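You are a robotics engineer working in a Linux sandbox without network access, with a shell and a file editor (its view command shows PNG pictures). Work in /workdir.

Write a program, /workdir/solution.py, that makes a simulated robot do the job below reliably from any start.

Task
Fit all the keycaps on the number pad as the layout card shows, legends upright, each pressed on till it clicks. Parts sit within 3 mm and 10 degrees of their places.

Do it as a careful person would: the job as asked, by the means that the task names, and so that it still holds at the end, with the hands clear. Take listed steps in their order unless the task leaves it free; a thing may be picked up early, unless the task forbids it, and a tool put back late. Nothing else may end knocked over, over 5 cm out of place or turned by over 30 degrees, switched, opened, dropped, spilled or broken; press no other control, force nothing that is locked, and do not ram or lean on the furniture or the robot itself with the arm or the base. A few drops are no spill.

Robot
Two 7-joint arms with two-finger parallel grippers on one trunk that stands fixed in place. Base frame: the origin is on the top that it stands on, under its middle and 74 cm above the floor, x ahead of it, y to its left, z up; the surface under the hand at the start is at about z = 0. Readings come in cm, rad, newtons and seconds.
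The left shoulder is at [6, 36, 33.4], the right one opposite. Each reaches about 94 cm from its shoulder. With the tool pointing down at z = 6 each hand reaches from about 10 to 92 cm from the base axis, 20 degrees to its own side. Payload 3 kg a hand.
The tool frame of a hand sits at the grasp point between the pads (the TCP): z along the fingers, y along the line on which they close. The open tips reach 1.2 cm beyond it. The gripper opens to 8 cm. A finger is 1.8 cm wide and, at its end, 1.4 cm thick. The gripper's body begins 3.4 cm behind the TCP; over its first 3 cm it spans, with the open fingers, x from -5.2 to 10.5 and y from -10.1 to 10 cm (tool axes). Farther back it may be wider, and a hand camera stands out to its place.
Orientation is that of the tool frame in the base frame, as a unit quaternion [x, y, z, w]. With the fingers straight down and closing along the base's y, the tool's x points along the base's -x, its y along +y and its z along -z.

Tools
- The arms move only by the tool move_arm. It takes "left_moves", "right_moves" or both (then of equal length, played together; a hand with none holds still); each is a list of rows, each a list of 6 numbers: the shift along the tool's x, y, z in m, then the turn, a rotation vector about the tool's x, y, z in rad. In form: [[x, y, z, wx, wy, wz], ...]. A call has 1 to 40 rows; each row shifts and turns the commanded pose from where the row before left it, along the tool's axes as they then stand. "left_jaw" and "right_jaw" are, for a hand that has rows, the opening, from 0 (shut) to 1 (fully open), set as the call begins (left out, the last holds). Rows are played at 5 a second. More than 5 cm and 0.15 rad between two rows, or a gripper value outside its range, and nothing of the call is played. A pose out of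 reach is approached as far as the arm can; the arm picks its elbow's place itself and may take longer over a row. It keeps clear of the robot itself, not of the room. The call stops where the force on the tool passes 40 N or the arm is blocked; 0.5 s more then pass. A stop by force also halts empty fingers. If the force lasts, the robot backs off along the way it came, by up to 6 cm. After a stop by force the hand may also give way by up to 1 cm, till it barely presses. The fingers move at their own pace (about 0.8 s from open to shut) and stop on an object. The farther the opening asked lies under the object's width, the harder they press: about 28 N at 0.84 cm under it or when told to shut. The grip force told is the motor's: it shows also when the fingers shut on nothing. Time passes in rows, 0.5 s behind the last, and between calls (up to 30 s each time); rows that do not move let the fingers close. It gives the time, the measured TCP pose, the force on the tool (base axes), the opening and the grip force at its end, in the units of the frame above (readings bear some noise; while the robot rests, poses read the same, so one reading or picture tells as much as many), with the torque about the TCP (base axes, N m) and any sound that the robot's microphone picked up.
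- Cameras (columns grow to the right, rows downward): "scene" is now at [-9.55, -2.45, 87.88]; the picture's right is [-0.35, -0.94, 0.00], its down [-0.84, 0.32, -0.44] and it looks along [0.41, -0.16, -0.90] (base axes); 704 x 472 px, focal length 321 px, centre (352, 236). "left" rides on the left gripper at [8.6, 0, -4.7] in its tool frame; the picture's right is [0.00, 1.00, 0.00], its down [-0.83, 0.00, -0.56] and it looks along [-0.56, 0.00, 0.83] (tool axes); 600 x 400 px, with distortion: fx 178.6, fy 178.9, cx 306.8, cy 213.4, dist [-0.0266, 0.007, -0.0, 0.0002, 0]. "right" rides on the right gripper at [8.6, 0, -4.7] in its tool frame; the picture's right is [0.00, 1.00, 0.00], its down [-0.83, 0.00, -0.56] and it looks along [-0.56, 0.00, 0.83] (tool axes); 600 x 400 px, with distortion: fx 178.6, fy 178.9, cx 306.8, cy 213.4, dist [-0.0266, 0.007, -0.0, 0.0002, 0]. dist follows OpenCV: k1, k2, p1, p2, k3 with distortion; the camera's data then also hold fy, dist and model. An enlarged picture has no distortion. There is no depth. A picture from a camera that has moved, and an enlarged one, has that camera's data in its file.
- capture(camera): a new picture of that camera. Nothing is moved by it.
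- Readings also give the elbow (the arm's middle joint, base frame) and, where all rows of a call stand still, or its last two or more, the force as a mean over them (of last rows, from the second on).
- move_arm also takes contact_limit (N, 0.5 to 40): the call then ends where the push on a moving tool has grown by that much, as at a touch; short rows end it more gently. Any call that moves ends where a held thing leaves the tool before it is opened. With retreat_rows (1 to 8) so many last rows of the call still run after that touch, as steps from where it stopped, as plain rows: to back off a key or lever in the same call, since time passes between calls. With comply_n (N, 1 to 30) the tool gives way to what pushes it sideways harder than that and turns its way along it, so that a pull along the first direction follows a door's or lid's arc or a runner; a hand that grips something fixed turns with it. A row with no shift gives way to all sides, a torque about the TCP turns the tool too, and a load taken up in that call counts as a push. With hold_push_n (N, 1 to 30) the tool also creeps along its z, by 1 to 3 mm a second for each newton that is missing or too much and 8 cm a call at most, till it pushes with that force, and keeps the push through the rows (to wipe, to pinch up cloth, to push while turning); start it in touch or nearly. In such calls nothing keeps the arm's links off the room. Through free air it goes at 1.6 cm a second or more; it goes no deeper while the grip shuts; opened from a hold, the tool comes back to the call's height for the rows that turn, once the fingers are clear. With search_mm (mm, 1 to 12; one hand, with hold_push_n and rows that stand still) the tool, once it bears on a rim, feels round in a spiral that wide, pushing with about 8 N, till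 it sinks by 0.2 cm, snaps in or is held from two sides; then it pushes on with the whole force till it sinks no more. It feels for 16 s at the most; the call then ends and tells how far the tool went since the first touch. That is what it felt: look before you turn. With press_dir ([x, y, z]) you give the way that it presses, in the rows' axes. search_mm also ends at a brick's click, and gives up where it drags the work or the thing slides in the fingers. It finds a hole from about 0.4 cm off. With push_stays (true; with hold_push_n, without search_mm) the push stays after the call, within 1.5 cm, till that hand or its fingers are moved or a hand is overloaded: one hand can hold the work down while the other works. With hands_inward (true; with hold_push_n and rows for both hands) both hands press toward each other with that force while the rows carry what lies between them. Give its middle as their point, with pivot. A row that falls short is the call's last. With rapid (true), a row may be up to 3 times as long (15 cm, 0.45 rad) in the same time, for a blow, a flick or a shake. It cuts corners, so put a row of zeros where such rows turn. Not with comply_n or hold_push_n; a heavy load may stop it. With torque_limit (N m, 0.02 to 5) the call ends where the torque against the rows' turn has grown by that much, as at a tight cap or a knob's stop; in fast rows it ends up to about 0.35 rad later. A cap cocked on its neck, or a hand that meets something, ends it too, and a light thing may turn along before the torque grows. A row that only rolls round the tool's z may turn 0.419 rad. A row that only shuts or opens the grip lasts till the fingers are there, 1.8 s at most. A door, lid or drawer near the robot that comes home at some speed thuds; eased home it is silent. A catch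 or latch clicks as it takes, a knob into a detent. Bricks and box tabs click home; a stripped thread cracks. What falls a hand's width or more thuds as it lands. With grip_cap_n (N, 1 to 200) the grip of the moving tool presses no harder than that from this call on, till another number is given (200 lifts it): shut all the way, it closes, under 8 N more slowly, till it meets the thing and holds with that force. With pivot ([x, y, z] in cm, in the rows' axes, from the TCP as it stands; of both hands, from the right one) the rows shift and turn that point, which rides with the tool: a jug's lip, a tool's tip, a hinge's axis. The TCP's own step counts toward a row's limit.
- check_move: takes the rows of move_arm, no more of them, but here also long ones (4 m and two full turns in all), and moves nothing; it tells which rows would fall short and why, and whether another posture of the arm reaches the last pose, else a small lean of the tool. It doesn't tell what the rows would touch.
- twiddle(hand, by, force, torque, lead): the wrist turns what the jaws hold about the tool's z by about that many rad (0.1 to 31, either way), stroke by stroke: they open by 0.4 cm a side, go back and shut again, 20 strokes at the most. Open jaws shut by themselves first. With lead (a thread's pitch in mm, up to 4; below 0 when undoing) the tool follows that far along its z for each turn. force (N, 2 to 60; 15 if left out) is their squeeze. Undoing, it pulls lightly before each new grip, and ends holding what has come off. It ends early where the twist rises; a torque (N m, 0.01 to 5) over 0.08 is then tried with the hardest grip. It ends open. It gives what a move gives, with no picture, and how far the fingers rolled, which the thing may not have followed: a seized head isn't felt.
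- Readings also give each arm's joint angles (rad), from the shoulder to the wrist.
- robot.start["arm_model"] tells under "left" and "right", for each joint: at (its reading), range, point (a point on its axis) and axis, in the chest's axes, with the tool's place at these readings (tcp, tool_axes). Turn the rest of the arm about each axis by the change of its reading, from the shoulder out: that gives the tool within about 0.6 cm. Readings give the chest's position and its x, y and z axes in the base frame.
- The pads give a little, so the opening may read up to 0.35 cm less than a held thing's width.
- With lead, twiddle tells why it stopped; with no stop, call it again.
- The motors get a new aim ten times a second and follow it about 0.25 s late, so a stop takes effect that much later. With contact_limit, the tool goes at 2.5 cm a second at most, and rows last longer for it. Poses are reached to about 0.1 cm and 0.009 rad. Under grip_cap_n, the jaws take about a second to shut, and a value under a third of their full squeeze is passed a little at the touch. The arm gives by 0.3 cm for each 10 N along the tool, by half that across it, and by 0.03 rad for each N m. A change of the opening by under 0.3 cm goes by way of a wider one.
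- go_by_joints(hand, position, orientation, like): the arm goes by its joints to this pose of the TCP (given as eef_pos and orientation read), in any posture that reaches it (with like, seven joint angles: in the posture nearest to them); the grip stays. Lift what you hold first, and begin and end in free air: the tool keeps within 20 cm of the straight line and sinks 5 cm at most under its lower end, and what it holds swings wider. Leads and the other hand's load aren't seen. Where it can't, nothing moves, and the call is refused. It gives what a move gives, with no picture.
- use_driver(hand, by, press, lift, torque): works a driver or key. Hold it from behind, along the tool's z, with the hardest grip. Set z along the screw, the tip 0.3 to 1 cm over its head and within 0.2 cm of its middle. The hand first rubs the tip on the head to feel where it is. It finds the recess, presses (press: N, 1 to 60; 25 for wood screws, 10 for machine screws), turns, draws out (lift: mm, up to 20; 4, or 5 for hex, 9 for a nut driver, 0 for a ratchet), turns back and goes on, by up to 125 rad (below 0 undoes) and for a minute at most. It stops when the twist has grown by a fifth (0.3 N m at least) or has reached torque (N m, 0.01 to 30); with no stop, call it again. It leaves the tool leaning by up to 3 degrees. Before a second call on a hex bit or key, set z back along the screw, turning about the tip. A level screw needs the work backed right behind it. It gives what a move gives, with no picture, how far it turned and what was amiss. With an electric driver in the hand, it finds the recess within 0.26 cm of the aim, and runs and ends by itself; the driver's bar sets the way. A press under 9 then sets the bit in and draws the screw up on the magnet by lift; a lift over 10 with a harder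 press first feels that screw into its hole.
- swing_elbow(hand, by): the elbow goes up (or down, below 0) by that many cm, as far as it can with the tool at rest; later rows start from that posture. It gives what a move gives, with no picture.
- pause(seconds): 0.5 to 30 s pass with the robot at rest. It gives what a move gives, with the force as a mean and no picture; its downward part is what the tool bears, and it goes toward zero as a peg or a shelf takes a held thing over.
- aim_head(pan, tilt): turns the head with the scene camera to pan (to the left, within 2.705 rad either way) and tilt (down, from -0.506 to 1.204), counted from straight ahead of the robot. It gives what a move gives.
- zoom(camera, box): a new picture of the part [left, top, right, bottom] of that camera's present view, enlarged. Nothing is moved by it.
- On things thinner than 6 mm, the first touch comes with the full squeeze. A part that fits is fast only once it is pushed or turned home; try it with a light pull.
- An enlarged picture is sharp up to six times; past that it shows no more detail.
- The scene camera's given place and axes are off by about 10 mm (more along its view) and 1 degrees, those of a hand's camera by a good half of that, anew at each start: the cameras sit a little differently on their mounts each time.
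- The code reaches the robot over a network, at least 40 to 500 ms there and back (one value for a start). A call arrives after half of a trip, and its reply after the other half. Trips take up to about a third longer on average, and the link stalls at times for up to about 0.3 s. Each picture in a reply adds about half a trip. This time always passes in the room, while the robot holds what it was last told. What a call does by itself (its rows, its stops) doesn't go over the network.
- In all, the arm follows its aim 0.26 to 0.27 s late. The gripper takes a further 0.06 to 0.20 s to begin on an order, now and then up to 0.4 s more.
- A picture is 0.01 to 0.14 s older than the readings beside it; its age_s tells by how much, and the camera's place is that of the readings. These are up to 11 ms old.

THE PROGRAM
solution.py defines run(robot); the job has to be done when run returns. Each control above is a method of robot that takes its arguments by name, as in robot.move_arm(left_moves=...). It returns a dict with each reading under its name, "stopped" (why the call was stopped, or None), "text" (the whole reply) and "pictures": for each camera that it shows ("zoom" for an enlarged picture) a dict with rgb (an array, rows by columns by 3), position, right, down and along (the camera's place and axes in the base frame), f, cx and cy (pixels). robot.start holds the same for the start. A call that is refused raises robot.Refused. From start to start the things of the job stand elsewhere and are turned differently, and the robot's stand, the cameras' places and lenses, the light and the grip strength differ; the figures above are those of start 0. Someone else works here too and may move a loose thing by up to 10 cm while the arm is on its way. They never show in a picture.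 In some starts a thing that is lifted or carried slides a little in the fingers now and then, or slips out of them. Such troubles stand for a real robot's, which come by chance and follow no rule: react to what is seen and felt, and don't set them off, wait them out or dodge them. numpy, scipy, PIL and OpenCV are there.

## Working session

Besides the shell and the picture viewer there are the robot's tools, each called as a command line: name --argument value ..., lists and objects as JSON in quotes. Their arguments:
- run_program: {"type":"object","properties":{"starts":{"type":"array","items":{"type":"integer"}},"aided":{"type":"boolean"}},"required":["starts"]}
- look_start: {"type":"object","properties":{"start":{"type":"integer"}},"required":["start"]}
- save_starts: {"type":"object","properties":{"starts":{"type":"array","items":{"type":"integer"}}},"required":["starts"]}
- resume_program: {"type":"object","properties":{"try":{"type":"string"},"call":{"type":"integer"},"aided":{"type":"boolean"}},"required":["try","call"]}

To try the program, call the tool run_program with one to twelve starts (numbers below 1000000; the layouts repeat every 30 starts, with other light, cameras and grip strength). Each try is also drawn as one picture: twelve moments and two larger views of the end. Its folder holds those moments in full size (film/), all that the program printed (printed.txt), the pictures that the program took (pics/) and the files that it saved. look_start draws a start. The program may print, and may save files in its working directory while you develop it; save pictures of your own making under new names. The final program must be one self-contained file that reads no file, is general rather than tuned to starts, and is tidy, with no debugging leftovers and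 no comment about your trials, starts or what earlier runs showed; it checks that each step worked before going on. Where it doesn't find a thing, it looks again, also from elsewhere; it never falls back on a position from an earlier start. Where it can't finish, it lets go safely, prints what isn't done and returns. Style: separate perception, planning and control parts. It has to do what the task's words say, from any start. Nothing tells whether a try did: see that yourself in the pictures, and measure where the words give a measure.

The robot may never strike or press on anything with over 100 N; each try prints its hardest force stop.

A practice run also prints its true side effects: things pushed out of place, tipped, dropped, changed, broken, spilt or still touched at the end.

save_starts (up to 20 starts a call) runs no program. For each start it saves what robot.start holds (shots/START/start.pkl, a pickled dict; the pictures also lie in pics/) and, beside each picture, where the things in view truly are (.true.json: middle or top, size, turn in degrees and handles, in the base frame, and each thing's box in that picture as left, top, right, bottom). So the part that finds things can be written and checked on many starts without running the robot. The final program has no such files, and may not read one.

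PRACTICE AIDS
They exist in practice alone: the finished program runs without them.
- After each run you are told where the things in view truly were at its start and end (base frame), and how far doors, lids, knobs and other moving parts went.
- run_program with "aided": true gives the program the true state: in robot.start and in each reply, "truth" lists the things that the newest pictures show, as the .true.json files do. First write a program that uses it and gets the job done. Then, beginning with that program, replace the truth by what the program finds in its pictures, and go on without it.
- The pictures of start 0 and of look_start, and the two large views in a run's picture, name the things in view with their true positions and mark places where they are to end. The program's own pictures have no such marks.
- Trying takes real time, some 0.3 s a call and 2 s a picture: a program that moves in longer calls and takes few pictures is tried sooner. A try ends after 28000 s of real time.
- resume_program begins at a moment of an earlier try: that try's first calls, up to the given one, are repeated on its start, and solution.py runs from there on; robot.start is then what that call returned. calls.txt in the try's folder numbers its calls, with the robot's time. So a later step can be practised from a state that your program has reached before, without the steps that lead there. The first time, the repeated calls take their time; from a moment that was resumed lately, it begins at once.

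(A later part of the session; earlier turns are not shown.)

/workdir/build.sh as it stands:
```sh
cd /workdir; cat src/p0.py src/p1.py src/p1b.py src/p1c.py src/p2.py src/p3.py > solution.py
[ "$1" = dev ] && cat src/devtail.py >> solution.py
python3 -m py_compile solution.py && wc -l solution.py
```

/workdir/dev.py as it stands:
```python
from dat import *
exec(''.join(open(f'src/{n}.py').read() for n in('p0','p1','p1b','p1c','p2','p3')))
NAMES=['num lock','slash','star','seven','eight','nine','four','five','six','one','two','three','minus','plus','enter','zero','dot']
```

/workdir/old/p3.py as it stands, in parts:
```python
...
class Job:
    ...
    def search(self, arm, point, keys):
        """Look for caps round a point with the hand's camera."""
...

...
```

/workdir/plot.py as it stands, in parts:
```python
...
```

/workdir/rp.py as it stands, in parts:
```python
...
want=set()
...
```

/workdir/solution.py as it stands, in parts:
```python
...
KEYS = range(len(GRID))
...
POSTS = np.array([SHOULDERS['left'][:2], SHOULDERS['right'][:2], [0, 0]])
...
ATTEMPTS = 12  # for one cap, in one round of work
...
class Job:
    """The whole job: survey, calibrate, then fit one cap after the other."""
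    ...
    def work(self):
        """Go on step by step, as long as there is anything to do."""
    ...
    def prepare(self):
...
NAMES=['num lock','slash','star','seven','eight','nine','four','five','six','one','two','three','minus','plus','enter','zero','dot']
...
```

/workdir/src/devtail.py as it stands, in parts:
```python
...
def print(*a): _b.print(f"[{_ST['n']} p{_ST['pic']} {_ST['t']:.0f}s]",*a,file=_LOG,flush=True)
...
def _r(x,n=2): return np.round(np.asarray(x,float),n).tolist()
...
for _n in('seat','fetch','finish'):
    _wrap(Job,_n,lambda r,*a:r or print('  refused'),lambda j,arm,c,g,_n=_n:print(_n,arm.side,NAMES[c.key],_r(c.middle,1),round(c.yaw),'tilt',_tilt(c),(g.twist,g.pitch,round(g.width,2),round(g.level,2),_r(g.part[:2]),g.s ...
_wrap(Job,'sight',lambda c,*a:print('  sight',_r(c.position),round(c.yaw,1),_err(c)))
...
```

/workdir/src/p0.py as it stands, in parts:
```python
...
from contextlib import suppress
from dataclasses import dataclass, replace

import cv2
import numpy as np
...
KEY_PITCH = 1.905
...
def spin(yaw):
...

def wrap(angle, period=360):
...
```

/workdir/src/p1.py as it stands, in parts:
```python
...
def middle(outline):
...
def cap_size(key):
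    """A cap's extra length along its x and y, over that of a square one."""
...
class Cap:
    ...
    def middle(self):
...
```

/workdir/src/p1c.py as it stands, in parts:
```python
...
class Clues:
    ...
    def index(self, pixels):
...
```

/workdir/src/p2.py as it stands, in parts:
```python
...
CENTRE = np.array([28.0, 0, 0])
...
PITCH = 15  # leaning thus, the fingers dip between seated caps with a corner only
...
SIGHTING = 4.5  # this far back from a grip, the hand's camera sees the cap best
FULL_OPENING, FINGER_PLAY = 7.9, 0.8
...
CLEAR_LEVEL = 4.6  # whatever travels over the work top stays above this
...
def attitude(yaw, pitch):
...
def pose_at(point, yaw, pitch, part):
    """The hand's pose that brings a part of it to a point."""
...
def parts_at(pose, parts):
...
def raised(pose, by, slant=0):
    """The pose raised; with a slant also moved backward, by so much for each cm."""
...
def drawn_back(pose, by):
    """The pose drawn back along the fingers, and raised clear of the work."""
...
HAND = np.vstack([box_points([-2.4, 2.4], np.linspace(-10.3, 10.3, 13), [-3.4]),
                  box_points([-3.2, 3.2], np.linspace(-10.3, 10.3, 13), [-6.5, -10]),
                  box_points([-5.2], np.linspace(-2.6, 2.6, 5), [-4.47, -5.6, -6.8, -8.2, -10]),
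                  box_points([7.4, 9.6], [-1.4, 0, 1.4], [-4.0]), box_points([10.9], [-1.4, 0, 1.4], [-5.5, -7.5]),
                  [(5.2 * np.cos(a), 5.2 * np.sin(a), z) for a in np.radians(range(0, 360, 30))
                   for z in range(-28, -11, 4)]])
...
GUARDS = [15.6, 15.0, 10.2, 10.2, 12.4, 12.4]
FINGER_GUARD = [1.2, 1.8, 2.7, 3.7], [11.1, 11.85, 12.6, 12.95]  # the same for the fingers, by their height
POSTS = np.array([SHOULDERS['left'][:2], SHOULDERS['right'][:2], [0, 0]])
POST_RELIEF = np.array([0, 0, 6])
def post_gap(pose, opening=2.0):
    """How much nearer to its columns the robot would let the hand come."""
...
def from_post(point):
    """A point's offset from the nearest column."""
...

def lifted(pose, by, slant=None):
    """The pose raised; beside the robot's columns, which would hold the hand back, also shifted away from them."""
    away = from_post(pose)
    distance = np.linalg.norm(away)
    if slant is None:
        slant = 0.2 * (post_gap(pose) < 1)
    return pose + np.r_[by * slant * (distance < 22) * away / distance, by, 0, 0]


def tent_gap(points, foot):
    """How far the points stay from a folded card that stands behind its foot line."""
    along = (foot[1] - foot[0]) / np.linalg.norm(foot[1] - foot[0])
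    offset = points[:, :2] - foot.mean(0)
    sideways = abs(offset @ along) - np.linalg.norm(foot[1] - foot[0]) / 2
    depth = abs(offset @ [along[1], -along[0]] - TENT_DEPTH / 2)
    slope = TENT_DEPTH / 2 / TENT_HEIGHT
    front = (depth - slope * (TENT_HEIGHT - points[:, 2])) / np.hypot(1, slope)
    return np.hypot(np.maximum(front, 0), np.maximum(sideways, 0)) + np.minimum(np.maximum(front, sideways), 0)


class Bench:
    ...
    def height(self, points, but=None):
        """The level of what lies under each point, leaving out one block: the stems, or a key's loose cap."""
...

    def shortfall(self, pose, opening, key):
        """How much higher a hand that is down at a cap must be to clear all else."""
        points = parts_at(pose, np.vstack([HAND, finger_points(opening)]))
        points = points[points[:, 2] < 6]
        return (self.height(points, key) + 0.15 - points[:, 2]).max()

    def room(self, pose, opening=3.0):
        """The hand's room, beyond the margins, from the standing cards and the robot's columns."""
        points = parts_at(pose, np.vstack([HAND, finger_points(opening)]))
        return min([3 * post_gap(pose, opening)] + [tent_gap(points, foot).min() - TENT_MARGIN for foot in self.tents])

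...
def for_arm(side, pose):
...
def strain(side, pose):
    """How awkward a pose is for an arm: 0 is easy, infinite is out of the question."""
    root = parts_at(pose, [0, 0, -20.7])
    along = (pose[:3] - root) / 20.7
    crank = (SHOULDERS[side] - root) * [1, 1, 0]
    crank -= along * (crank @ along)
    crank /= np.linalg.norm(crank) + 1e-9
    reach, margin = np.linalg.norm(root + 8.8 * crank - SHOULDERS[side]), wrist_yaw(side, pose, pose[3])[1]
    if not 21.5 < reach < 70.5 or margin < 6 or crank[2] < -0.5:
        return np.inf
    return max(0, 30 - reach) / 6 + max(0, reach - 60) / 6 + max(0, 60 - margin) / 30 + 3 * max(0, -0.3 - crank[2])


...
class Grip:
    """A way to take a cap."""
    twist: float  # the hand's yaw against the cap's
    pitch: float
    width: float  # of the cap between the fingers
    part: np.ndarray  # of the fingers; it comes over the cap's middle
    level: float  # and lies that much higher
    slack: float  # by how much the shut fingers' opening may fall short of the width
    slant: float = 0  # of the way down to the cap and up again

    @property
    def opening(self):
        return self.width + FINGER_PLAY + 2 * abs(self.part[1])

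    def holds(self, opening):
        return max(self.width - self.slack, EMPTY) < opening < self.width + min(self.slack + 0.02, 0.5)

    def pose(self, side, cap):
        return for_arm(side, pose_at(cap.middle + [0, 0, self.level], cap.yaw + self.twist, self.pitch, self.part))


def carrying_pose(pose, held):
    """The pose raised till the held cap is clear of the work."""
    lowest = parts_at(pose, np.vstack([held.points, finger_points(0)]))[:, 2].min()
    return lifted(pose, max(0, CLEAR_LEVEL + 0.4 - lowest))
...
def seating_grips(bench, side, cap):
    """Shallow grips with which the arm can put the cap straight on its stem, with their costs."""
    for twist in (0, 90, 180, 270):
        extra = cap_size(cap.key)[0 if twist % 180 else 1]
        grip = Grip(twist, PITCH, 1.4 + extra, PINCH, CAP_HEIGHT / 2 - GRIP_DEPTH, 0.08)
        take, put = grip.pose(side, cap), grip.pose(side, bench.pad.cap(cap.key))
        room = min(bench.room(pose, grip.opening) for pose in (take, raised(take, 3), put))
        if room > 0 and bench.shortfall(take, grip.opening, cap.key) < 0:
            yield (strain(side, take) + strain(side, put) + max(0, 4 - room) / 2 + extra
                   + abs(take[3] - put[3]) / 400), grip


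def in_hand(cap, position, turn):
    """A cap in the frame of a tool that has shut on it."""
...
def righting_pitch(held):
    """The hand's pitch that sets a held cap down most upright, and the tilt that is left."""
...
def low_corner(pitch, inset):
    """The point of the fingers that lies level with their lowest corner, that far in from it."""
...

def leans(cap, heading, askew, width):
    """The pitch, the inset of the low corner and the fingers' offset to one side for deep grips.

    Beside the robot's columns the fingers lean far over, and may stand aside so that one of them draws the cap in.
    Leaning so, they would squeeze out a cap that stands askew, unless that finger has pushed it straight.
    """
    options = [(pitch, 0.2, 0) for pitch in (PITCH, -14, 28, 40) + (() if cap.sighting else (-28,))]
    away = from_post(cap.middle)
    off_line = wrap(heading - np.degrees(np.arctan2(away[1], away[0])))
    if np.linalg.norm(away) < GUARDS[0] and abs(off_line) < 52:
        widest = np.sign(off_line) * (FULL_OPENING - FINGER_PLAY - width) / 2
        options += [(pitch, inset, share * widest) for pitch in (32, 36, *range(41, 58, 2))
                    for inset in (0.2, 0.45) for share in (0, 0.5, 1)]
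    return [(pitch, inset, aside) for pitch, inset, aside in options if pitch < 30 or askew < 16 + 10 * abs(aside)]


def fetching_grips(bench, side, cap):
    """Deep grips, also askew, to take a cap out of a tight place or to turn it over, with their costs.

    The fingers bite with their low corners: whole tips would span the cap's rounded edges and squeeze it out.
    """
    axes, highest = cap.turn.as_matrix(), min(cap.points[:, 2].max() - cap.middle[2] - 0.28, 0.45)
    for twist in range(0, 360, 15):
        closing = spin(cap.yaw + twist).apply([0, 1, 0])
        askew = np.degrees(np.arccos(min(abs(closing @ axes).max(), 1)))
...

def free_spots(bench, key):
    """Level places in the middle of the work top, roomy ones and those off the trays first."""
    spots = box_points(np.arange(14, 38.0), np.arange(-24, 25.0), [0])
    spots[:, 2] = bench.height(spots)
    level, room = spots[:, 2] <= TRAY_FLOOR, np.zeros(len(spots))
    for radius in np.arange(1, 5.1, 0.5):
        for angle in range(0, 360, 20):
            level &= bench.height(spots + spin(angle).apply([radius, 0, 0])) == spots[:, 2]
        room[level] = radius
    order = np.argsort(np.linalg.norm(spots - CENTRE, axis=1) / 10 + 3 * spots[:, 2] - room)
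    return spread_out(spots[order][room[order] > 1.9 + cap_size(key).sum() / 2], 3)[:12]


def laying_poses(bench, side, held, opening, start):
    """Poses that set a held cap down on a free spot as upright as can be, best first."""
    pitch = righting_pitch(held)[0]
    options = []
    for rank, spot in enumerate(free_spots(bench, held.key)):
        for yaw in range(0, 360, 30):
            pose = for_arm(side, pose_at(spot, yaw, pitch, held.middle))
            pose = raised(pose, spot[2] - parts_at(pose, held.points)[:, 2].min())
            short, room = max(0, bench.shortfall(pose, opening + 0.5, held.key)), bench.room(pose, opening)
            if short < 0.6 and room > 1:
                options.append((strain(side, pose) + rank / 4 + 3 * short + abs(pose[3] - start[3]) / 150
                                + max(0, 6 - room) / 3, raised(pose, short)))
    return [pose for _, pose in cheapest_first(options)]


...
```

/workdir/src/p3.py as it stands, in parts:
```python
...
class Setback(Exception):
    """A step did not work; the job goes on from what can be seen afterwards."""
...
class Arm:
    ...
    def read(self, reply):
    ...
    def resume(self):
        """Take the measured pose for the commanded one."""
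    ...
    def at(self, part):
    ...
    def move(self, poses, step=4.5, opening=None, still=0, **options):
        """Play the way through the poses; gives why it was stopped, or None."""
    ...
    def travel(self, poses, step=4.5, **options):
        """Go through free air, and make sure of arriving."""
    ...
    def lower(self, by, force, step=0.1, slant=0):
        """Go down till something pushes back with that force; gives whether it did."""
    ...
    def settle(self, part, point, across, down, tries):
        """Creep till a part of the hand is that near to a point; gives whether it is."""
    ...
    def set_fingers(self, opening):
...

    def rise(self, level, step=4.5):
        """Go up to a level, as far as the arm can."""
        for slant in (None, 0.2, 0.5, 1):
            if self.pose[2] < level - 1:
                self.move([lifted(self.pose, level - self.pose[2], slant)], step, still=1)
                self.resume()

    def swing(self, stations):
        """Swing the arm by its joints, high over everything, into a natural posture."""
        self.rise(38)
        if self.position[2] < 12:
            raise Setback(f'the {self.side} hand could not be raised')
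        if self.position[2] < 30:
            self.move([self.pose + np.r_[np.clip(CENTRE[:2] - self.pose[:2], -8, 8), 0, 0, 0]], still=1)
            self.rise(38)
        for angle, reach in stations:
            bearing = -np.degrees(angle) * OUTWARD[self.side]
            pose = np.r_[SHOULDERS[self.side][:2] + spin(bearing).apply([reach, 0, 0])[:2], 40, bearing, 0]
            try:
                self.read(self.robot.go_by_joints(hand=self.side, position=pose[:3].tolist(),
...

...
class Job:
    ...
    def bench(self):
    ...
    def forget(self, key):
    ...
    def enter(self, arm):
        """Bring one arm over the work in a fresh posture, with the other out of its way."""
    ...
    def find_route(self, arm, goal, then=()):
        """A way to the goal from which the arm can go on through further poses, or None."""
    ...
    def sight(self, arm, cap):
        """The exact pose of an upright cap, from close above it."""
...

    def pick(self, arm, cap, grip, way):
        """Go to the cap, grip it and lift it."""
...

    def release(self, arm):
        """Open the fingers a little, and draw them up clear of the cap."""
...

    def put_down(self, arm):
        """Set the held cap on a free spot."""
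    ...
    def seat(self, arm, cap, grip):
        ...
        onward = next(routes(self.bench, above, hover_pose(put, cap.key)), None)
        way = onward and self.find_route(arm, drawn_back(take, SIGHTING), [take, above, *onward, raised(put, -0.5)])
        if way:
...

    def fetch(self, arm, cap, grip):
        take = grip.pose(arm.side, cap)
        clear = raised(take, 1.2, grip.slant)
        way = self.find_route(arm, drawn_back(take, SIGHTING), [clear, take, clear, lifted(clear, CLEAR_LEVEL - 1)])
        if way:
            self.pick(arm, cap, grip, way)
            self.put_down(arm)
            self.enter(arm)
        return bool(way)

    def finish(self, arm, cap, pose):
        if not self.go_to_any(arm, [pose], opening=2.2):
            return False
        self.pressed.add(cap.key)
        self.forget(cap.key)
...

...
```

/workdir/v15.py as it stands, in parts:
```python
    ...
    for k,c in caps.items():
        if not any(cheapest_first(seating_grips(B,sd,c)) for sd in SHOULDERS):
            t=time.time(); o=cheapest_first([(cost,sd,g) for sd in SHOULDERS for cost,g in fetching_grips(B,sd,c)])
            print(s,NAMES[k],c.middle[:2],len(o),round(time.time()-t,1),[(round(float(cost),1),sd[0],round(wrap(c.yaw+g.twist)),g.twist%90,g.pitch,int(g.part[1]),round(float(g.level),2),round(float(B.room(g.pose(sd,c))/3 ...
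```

```bash
cd /workdir && cat >> v30.py <<'E'
Q=[];OK=[]
for side,base,op,b,lev,pitch,th,p,n,t in G:
    m=re.search(r"\(row (\d+): (.*?); short by ([\d.]+) cm and ([\d.]+) rad",t)
    if not m: continue
    u=spin(b).apply([1,0,0]); p19=p+np.r_[10*u,0,0]; pre=raised(p19,8)+[6,0,0,0,0]
    k=int(m[1])-n
    if k==-2 and 'body' in m[2] and float(m[3])<9.5: Q.append(p19+(pre-p19)*float(m[3])/10)
    if k>-2: OK.append(p19)
zs=np.array([-12,-16,-20,-24,-28,-32]); ax=np.c_[0*zs,0*zs,zs]
A=np.array([parts_at(q,ax) for q in Q]); B=np.array([parts_at(q,ax) for q in OK])
def gap(P,x): return (np.hypot(P[...,0]-x[0],P[...,1])-x[1:]).min(1)
s=least_squares(lambda x:np.r_[gap(A,x),np.minimum(gap(B,x),0),.01*(x[1:]-x[3])],[-4,10,10,10,10,10,10],loss='soft_l1',f_scale=.3); print(s.x.round(1),np.percentile(gap(A,s.x),[5,25,50,75,95]).round(1),np.sort(gap(B,s.x))[:10].round(1))
print(np.sort(np.hypot(B[:,2,0],B[:,2,1]))[:20].round(1))
E
python3 v30.py | tail -2
```

```text
[-2.8 11.2  9.1  6.2  5.9  3.6  0.9] [-0.8 -0.4  0.   0.3  1.1] [-0.4 -0.2 -0.1  0.1  0.1  0.1  0.1  0.2  0.4  0.5]
[4.7 5.2 5.4 5.7 5.8 6.  6.2 6.2 6.2 6.3 6.5 6.6 6.6 6.7 6.8 7.  7.  7.1 7.2 7.3]
```

```bash
cd /workdir && python3 rp.py 037_start9 150-168 | cut -c1-420; grep -n "joint" runs/037_start9/replies.txt | head -3
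```

```text
150 zoom camera: left, box: [229, 108, 353, 191] | 
151 check_move {'left_moves': 5} every row is in reach
152 left: 4, left_jaw: 0.6780351222862144 | pos: [4.67 20.13 5.95] force: [0.5 -0.5 -0.2] opening: 5.41 gripper_force: 0.0
153 zoom camera: left, box: [268, 197, 385, 275] | 
154 left: 5 | pos: [3.97 21.63 3.24] force: [-0.2 0.6 -0.5] opening: 5.41 gripper_force: 0.1
155 left: 1 | pos: [3.89 21.51 3.25] force: [-0.3 -0.2 0.5] opening: 5.41 gripper_force: 0.1
156 left: 13, contact_limit: 5 | pos: [3.08 23.51 1.83] force: [0.6 -0.2 -0.3] opening: 5.41 gripper_force: 0.0
157 left: 3, grip_cap_n: 8, left_jaw: 0.0 | pos: [3.08 23.51 1.87] force: [0.1 -0.5 0.3] opening: 0.02 gripper_force: 20.3
158 left: 3, grip_cap_n: 8, left_jaw: 0.6780351222862144 | pos: [3.08 23.51 1.87] force: [-0.6 0.4 0.3] opening: 5.46 gripper_force: 0.1
159 left: 8 | pos: [3.06 23.34 2.74] force: [0.8 -1.1 0.1] opening: 5.46 gripper_force: 0.1 left hand out of reach approached as far as the arm can: row 2 (row 2: the arm would meet the robot's body; short by 0.9 cm and 0.0 rad)
160 left: 7 | pos: [3.06 23.34 2.73] force: [-0.8 -0.3 -0.6] opening: 5.46 gripper_force: 0.1 left hand out of reach approached as far as the arm can: row 1 (row 1: the arm would meet the robot's body; short by 0.9 cm and 0.0 rad)
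161 left: 7 | pos: [3.06 23.34 2.73] force: [-0.2 0.2 -0.2] opening: 5.46 gripper_force: 0.1 left hand out of reach approached as far as the arm can: row 1 (row 1: the arm would meet the robot's body; short by 1.0 cm and 0.0 rad)
162 left: 9 | pos: [3.05 23.26 2.81] force: [-0.4 1.0 0.3] opening: 5.46 gripper_force: 0.0 left hand out of reach approached as far as the arm can: row 1 (row 1: the arm would meet the robot's body; short by 0.8 cm and 0.0 rad)
163 left: 9 | pos: [3.05 23.26 2.79] force: [0.4 0.6 0.2] opening: 5.46 gripper_force: 0.0 left hand out of reach approached as far as the arm can: row 1 (row 1: the arm would meet the robot's body; short by 4.5 cm and 0.0 rad)
164 left: 9 | pos: [3.05 23.26 2.79] force: [-0.2 -0.5 0.1] opening: 5.46 gripper_force: 0.1 left hand out of reach approached as far as the arm can: row 1 (row 1: the arm would meet the robot's body; short by 4.5 cm and 0.0 rad)
165 left: 10 | pos: [3.05 23.26 2.79] force: [0.2 0.5 0.8] opening: 5.46 gripper_force: 0.1 left hand out of reach approached as far as the arm can: row 1 (row 1: the arm would meet the robot's body; short by 4.4 cm and 0.0 rad)
166 left: 13 | pos: [1.14 15.21 11.01] force: [-0.2 0.9 0.1] opening: 5.46 gripper_force: 0.1 left hand out of reach approached as far as the arm can: row 3 (row 3: the arm would meet the robot's body; short by 0.8 cm and 0.0 rad)
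167 check_move {'left_moves': 1} every row is in reach
168 left: 4 | pos: [11.17 16.18 7.36] force: [-0.5 -0.8 0.0] opening: 5.46 gripper_force: 0.1
9:left_joint angles: [0.063, -0.358, 0.031, 2.323, 0.012, 1.175, 0.087]
17:right_joint angles: [0.363, 0.031, 0.08, 2.187, -0.003, 0.923, 0.445]
19:left joints allow a turn about the tool's z of: [4.538, -2.094]
```

```bash
cd /workdir && python3 - <<'E'
p=open('src/p2.py').read()
p=p.replace("SHOULDERS['right'][:2], [0, 0]])","SHOULDERS['right'][:2], [-2, 0]])")
a=p.index("def lifted"); b=p.index("def tent_gap")
p=p[:a]+'''def unit(vector):
    return vector / (np.linalg.norm(vector) + 1e-9)


def lifted(pose, by):
    """The pose raised; beside the robot's columns, which would hold the hand back, also shifted away from them."""
    return pose + by * np.r_[0.2 * (post_gap(pose) < 1) * unit(from_post(pose)), 1, 0, 0]


'''+p[b:]
p=p.replace('''    crank -= along * (crank @ along)
    crank /= np.linalg.norm(crank) + 1e-9
''','''    crank = unit(crank - along * (crank @ along))
''')
p=p.replace("along = (foot[1] - foot[0]) / np.linalg.norm(foot[1] - foot[0])","along = unit(foot[1] - foot[0])")
a=p.index("    def shortfall"); b=p.index("    def room")
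p=p[:a]+'''    def shortfall(self, pose, openings, key, slant=0):
        """How much higher a hand that goes down to a cap must stay to clear all else."""
        points = parts_at(pose, np.vstack([HAND, *map(finger_points, openings)]))
        points = points[points[:, 2] < 6]
        points = np.vstack([points + (raised(pose, by, slant) - pose)[:3] for by in ((0, 0.6, 1.2) if slant else (0,))])
        return (self.height(points, key) + 0.15 - points[:, 2]).max()

'''+p[b:]
p=p.replace("bench.shortfall(take, grip.opening, cap.key) < 0","bench.shortfall(take, [grip.opening], cap.key) < 0")
p=p.replace("bench.shortfall(pose, opening + 0.5, held.key)","bench.shortfall(pose, [opening + 0.5], held.key)")
p=p.replace('''    slant: float = 0  # of the way down to the cap and up again
''','''    slant: float = 0  # of the way down to the cap and up again
    pushes: bool = False  # one finger only pushes the cap to the hand's middle
''')
p=p.replace('''        return for_arm(side, pose_at(cap.middle + [0, 0, self.level], cap.yaw + self.twist, self.pitch, self.part))
''','''        return for_arm(side, pose_at(cap.middle + [0, 0, self.level], cap.yaw + self.twist, self.pitch, self.part))

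    def outlook(self, pose):
        """From the pose that grips, the one that shows the cap beforehand."""
        return drawn_back(raised(pose, 1.5, self.slant), 0) if self.pitch > 40 else drawn_back(pose, SIGHTING)
''')
a=p.index("def leans"); b=p.index("def free_spots")
p=p[:a]+'''def deep_grips(cap, twist, askew):
    """Grips in which the fingers bite with their low corners: whole tips would squeeze the cap out.

    Beside the robot's columns the fingers lean far over, and may stand aside so that one of them draws the cap in.
    Leaning so, they can't hold a cap that stands askew, but still push it.
    """
    width = np.ptp(cap.points @ spin(cap.yaw + twist).apply([0, 1, 0])) + (0 if cap.sighting else 0.2)
    for pitch in (PITCH, -14, 28) + (40,) * int(askew < 16) + (-28,) * (not cap.sighting):
        yield Grip(twist, pitch, width, low_corner(pitch, 0.2), -0.1, 3)
    away = from_post(cap.middle)
    off_line = wrap(cap.yaw + twist - np.degrees(np.arctan2(away[1], away[0])))
    if np.linalg.norm(away) < GUARDS[0] and abs(off_line) < 52:
        widest = np.sign(off_line) * (FULL_OPENING - FINGER_PLAY - width) / 2
        for pitch, inset, share in product((32, 36, *range(41, 58, 2)), (0, 0.2, 0.4), (0, 0.5, 1)):
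            if askew < 8 or share == 1 and abs(off_line) > 12:
                part = low_corner(pitch, inset) + [0, share * widest, 0]
                yield Grip(twist, pitch, width, part, -0.2, 3, pushes=askew >= 8)


def fit_in(bench, side, cap, grip):
    """Give a deep grip the slant and the level that clear what is round the cap; gives the room that is left."""
    take = grip.pose(side, cap)
    gap = post_gap(take, grip.opening)
    if gap < -0.2:
        return -np.inf
    for grip.slant in (0, 0.7, 1.5) if grip.pitch > 30 else (0,):
        on_the_way = raised(take, 0.7, grip.slant), raised(take, 1.5, grip.slant), grip.outlook(take)
        if min(post_gap(pose, grip.opening) for pose in on_the_way) > min(gap, 0.4):
            break
    openings = np.linspace(grip.opening, grip.width, 1 + int(2 * abs(grip.part[1])))
    grip.level += max(0, bench.shortfall(take, openings, cap.key, grip.slant))
    depth = cap.points[:, 2].max() - cap.middle[2] - grip.level
    if grip.level > 0.45 or depth < max(0.28, grip.inset * np.tan(np.radians(abs(grip.pitch))) + 0.1):
        return -np.inf
    take = grip.pose(side, cap)
    return min(bench.room(pose, grip.opening) for pose in (take, raised(take, 1.5, grip.slant), grip.outlook(take)))


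def fetching_grips(bench, side, cap):
    """Ways to get a cap out of a tight place or to turn it over, with their costs."""
    axes = cap.turn.as_matrix()
    for twist in range(0, 360, 15):
        closing = spin(cap.yaw + twist).apply([0, 1, 0])
        askew = np.degrees(np.arccos(min(abs(closing @ axes).max(), 1)))
        lengthwise = abs(closing @ axes[:, :2]) @ cap_size(cap.key) / KEY_PITCH
        if lengthwise > 0.6 and askew > 25:
            continue
        for grip in deep_grips(cap, twist, askew):
            room = fit_in(bench, side, cap, grip)
            if room > -0.6:
                take = grip.pose(side, cap)
                cost = strain(side, take) + 1.5 * max(0, 2 - room) + 3 * grip.inset + abs(grip.pitch) / 40 + 4 * grip.level
                if grip.pushes:
                    gain, inward = (np.linalg.norm(from_post(cap.middle - grip.part[1] * closing)) - np.linalg.norm(from_post(cap.middle)),
                                    -grip.part[1] * closing @ unit(CENTRE - cap.middle))
                    yield cost + 5.5 - 2 * gain - 0.4 * inward, grip
                else:
                    tilt = righting_pitch(in_hand(cap, take[:3], attitude(*take[3:])))[1]
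                    yield cost + askew / 15 + abs(grip.part[1]) / 3 + tilt / 20 + lengthwise * axes[2, 2], grip


'''+p[b:]
p=p.replace('''    def holds(self, opening):''','''    @property
    def inset(self):
        """How far the fingers' low corners stay short of the cap's middle."""
        return np.linalg.norm((self.part - low_corner(self.pitch, 0))[::2])

    def holds(self, opening):''')
open('src/p2.py','w').write(p)

p=open('src/p0.py').read()
p=p.replace("from dataclasses import dataclass, replace\n","from dataclasses import dataclass, replace\nfrom itertools import product\n")
open('src/p0.py','w').write(p)

p=open('src/p3.py').read()
a=p.index("    def rise"); b=p.index("        for angle, reach in stations")
p=p[:a]+'''    def rise(self, level, step=4.5):
        """Go up to a level; where the robot holds the hand back, shift it away from the column or to the middle."""
        for shift in (0, 2, 4, 6, 6):
            if self.pose[2] < level - 1:
                way = from_post(self.pose) if self.pose[2] < 6 and post_gap(self.pose) < 2 else (CENTRE - self.position)[:2]
                aside = self.pose + np.r_[shift * unit(way), 1.5, 0, 0]
                self.move([aside, raised(aside, level - aside[2])], step, still=1)
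                self.resume()

    def swing(self, stations):
        """Swing the arm by its joints, high over everything, into a natural posture."""
        self.rise(38)
        if self.position[2] < 12:
            raise Setback(f'the {self.side} hand could not be raised')
'''+p[b:]
a=p.index("    def pick"); b=p.index("    def release")
p=p[:a]+'''    def descend(self, arm, cap, grip, way):
        """Go to the cap and lower the open fingers round it; gives the cap as last seen."""
        self.attempts[cap.key] += 1
        arm.travel(way, opening=grip.opening)
        if cap.sighting:
            cap = self.sight(arm, cap)
        take = grip.pose(arm.side, cap)
        if self.bench.shortfall(take, [grip.opening], cap.key, grip.slant) > 0.15:
            raise Setback('there is no room for the fingers')
        point = parts_at(take, grip.part)
        start = raised(take, cap.points[:, 2].max() + 0.7 - point[2], grip.slant)
        arm.travel([start], 1.0)
        arm.settle(grip.part, parts_at(start, grip.part), 0.12, 0.3, 3)
        self.forget(cap.key)
        self.spots.insert(0, parts_at(take, grip.part * [1, 0, 1]))
        self.pressed.discard(cap.key)
        if arm.lower(arm.at(grip.part)[2] - point[2], 5, 0.2, grip.slant) and arm.at(grip.part)[2] > point[2] + 0.15:
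            arm.move([start], 1.0)
            self.spots.insert(0, cap.middle)
            raise Setback('a finger met something')
        arm.settle(grip.part, point, 0.15, 0.05, 4)
        return cap

    def pick(self, arm, cap, grip, way):
        """Go to the cap, grip it and lift it."""
        cap = self.descend(arm, cap, grip, way)
        arm.set_fingers(0)
        clear = raised(arm.pose, 1.2, grip.slant)
        if not grip.holds(arm.opening):
            arm.set_fingers(arm.opening + FINGER_PLAY)
            arm.move([clear], 1.0)
            raise Setback('the fingers did not close on the cap as planned')
        self.spots.pop(0)
        arm.held = in_hand(cap, arm.position, arm.turn)
        arm.travel([clear, carrying_pose(clear, arm.held)], 1.0)

    def push(self, arm, cap, grip, way):
        """Go to the cap, and push it with one closing finger."""
        self.descend(arm, cap, grip, way)
        arm.set_fingers(grip.width + 0.3)
        arm.move([raised(arm.pose, 1.5, grip.slant)], 0.4)

'''+p[b:]
a=p.index("    def fetch"); b=p.index("    def finish")
p=p[:a]+'''    def fetch(self, arm, cap, grip):
        take = grip.pose(arm.side, cap)
        clear = raised(take, 1.2, grip.slant)
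        way = self.find_route(arm, grip.outlook(take), [clear, take, clear, lifted(clear, CLEAR_LEVEL - 1)])
        if way and grip.pushes:
            self.push(arm, cap, grip, way)
        elif way:
            self.pick(arm, cap, grip, way)
            self.put_down(arm)
        if way:
            self.enter(arm)
        return bool(way)

'''+p[b:]
p=p.replace("self.find_route(arm, drawn_back(take, SIGHTING), [take, above","self.find_route(arm, grip.outlook(take), [take, above")
open('src/p3.py','w').write(p)
p=open('src/devtail.py').read()
p=p.replace("_r(g.part[:2]),g.slant)","_r(g.part[:2]),g.slant,'push'*int(g.pushes))")
open('src/devtail.py','w').write(p)
p=open('v15.py').read()
p=p.replace("g.pitch,int(g.part[1]),","g.pitch,round(float(g.part[1]),1),round(float(g.inset),1),g.slant,'P'*int(g.pushes),").replace("B.room(g.pose(sd,c))","B.room(g.pose(sd,c),g.opening)").replace("if not any(cheapest","if np.linalg.norm(from_post(c.middle))<15 and not any(cheapest")
open('v15.py','w').write(p)
E
python3 v15.py 2>&1
```

```text
5 17 seen
5 six [13.3 26. ] 128 7.8 [(1.8, 'l', -36, 0, 53, 1.3, 0.0, 0.7, '', -0.2, 0.64), (1.9, 'l', -36, 0, 55, 1.3, 0.0, 0.7, '', -0.15, 1.04), (2.0, 'l', -36, 0, 51, 2.7, 0.0, 0.7, '', -0.2, 0.83)]
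9 17 seen
9 star [ 12.  -25.5] 176 9.7 [(1.9, 'r', 33, 0, 55, -1.3, 0.0, 0.7, '', -0.15, 0.88), (2.1, 'r', 33, 0, 53, -2.7, 0.0, 0.7, '', -0.2, 1.27), (2.2, 'r', 33, 0, 51, -2.7, 0.0, 0.7, '', -0.2, 0.95)]
9 three [ 3.8 24.8] 84 5.2 [(4.0, 'l', -81, 0, 57, 1.3, 0.2, 0.7, '', 0.1, 0.68), (4.1, 'l', -81, 0, 55, 1.3, 0.4, 0.7, '', -0.15, 0.47), (4.3, 'l', -81, 0, 55, 1.3, 0.2, 0.7, '', -0.15, 0.28)]
9 plus [ 7.4 -7.3] 215 6.5 [(0.0, 'l', -48, 0, 32, 0.0, 0.0, 0, '', -0.2, 1.64), (0.1, 'l', -48, 0, 36, 0.0, 0.0, 0, '', -0.2, 2.39), (0.2, 'l', -48, 0, 41, 0.0, 0.0, 0, '', -0.2, 3.37)]
14 17 seen
14 slash [17.3 33.9] 20 4.5 [(6.3, 'l', -48, 60, 51, -2.4, 0.4, 1.5, 'P', -0.2, 0.42), (6.6, 'l', -48, 60, 51, -2.4, 0.2, 1.5, 'P', -0.2, 0.24), (6.8, 'l', -48, 60, 51, -2.4, 0.0, 1.5, 'P', -0.2, 0.05)]
14 eight [ 4.2 22. ] 152 5.9 [(1.0, 'r', -147, 45, 36, -2.3, 0.0, 0.7, 'P', -0.2, 0.8), (1.1, 'r', -147, 45, 41, -2.3, 0.0, 0.7, 'P', -0.2, 1.28), (1.2, 'r', -147, 45, 43, -2.3, 0.0, 0.7, 'P', -0.2, 1.46)]
17 17 seen
17 num lock [17.8 35.8] 6 5.6 [(7.5, 'l', -41, 15, 43, -2.5, 0.4, 1.5, 'P', -0.16, 0.24), (7.7, 'l', -41, 15, 43, -2.5, 0.2, 1.5, 'P', -0.16, 0.06), (7.9, 'l', -41, 15, 43, -2.5, 0.0, 1.5, 'P', -0.16, -0.12)]
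324 enter [ 9.1 25.1] 28 1.8 [(4.8, 'l', -92, 0, 57, -1.7, 0.0, 1.5, '', 0.1, 0.53), (5.0, 'l', -92, 0, 55, -1.7, 0.4, 0.7, '', -0.15, 0.5), (5.3, 'l', -92, 0, 55, -1.7, 0.2, 0.7, '', -0.15, 0.32)]
327 four [  7.8 -24.9] 50 3.4 [(4.1, 'r', 86, 0, 57, 2.7, 0.2, 0.7, '', 0.1, 0.64), (4.4, 'r', 86, 0, 57, 2.7, 0.0, 0.7, '', 0.1, 0.45), (4.7, 'r', 101, 15, 55, 2.5, 0.2, 1.5, 'P', -0.15, 0.62)]
327 enter [5.9 7.2] 275 5.8 [(0.1, 'r', 36, 0, 36, 0.0, 0.0, 0, '', -0.2, 1.22), (0.2, 'r', 36, 0, 41, 0.0, 0.0, 0, '', -0.2, 2.21), (0.3, 'r', 36, 0, 43, 0.0, 0.0, 0, '', -0.2, 2.62)]
303 star [ 17.3 -31. ] 230 7.8 [(2.2, 'r', 33, 0, 53, 1.3, 0.2, 0, '', -0.2, 0.7), (2.3, 'r', 33, 0, 53, 2.7, 0.0, 0, '', -0.2, 0.85), (2.3, 'r', 33, 0, 53, 1.3, 0.0, 0, '', -0.2, 0.51)]
321 plus [ 11.3 -24.9] 90 4.6 [(1.4, 'r', 71, 0, 55, 0.0, 0.0, 0, '', -0.15, 0.73), (1.8, 'r', 71, 0, 55, 1.3, 0.0, 0, '', -0.15, 0.85), (2.0, 'r', 71, 0, 55, 0.0, 0.2, 0, '', -0.15, 0.93)]
313 num lock [11.4 24.4] 160 7.3 [(2.2, 'l', -114, 30, 53, -2.4, 0.0, 1.5, 'P', -0.2, 0.88), (2.2, 'l', -114, 30, 51, -2.4, 0.0, 1.5, 'P', -0.2, 0.8), (2.3, 'l', -114, 30, 55, -2.4, 0.0, 1.5, 'P', -0.15, 0.91)]
320 nine [15.1 26.8] 251 7.0 [(1.6, 'l', -16, 0, 51, 1.3, 0.0, 0.7, '', -0.2, 1.05), (1.7, 'l', -16, 0, 49, 1.3, 0.0, 0.7, '', -0.2, 0.71), (1.9, 'r', -1, 15, 41, 2.5, 0.0, 1.5, 'P', -0.2, 0.77)]
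320 six [20.4 32.9] 269 7.2 [(0.9, 'l', 15, 0, 51, 0.0, 0.0, 0, '', -0.2, 2.12), (1.0, 'l', 15, 0, 53, 0.0, 0.0, 0, '', -0.2, 2.5), (1.0, 'l', 15, 0, 49, 0.0, 0.0, 0, '', -0.2, 1.75)]
```

```bash
cd /workdir && cat > src/x5.py <<'E'
def _do(self):
    self.prepare()
    hard={k for k,c in self.bench.caps.items() if np.linalg.norm(POSTS[:2]-c.middle[:2],axis=1).min()<14.5 or np.linalg.norm(c.middle[:2])<11}|self.missing
    for k in KEYS:
        if k not in hard: self.attempts[k]=ATTEMPTS
    self.glimpsed=dict(sorted(self.glimpsed.items(),key=lambda i:i[0] not in hard))
    step=self.step
    self.step=lambda: not hard<=self.seated and step()
    self.work(); print('hard',[NAMES[k] for k in hard],'left',[NAMES[k] for k in hard-self.seated]); self.seated=set(KEYS)
Job.do=_do
E
sh build.sh dev; cat src/x5.py >> solution.py
cat > hl.sh <<'E'
for d in runs/$1_start*; do echo == $d; grep -vE "refused|calibrated|track|Not done|enter (l|r)|lower|still missing \[\]" $d/log.txt | sed 's/np.float64//g' | cut -c1-170 | awk '/fetch/{last=$0; n++; next} {if(last){print last, "("n")"; last=""; n=0}; print}' | grep -E "${2:-fetch|!!|hard|held|stray|scan}"; done
E
```

```text
1893 solution.py
```

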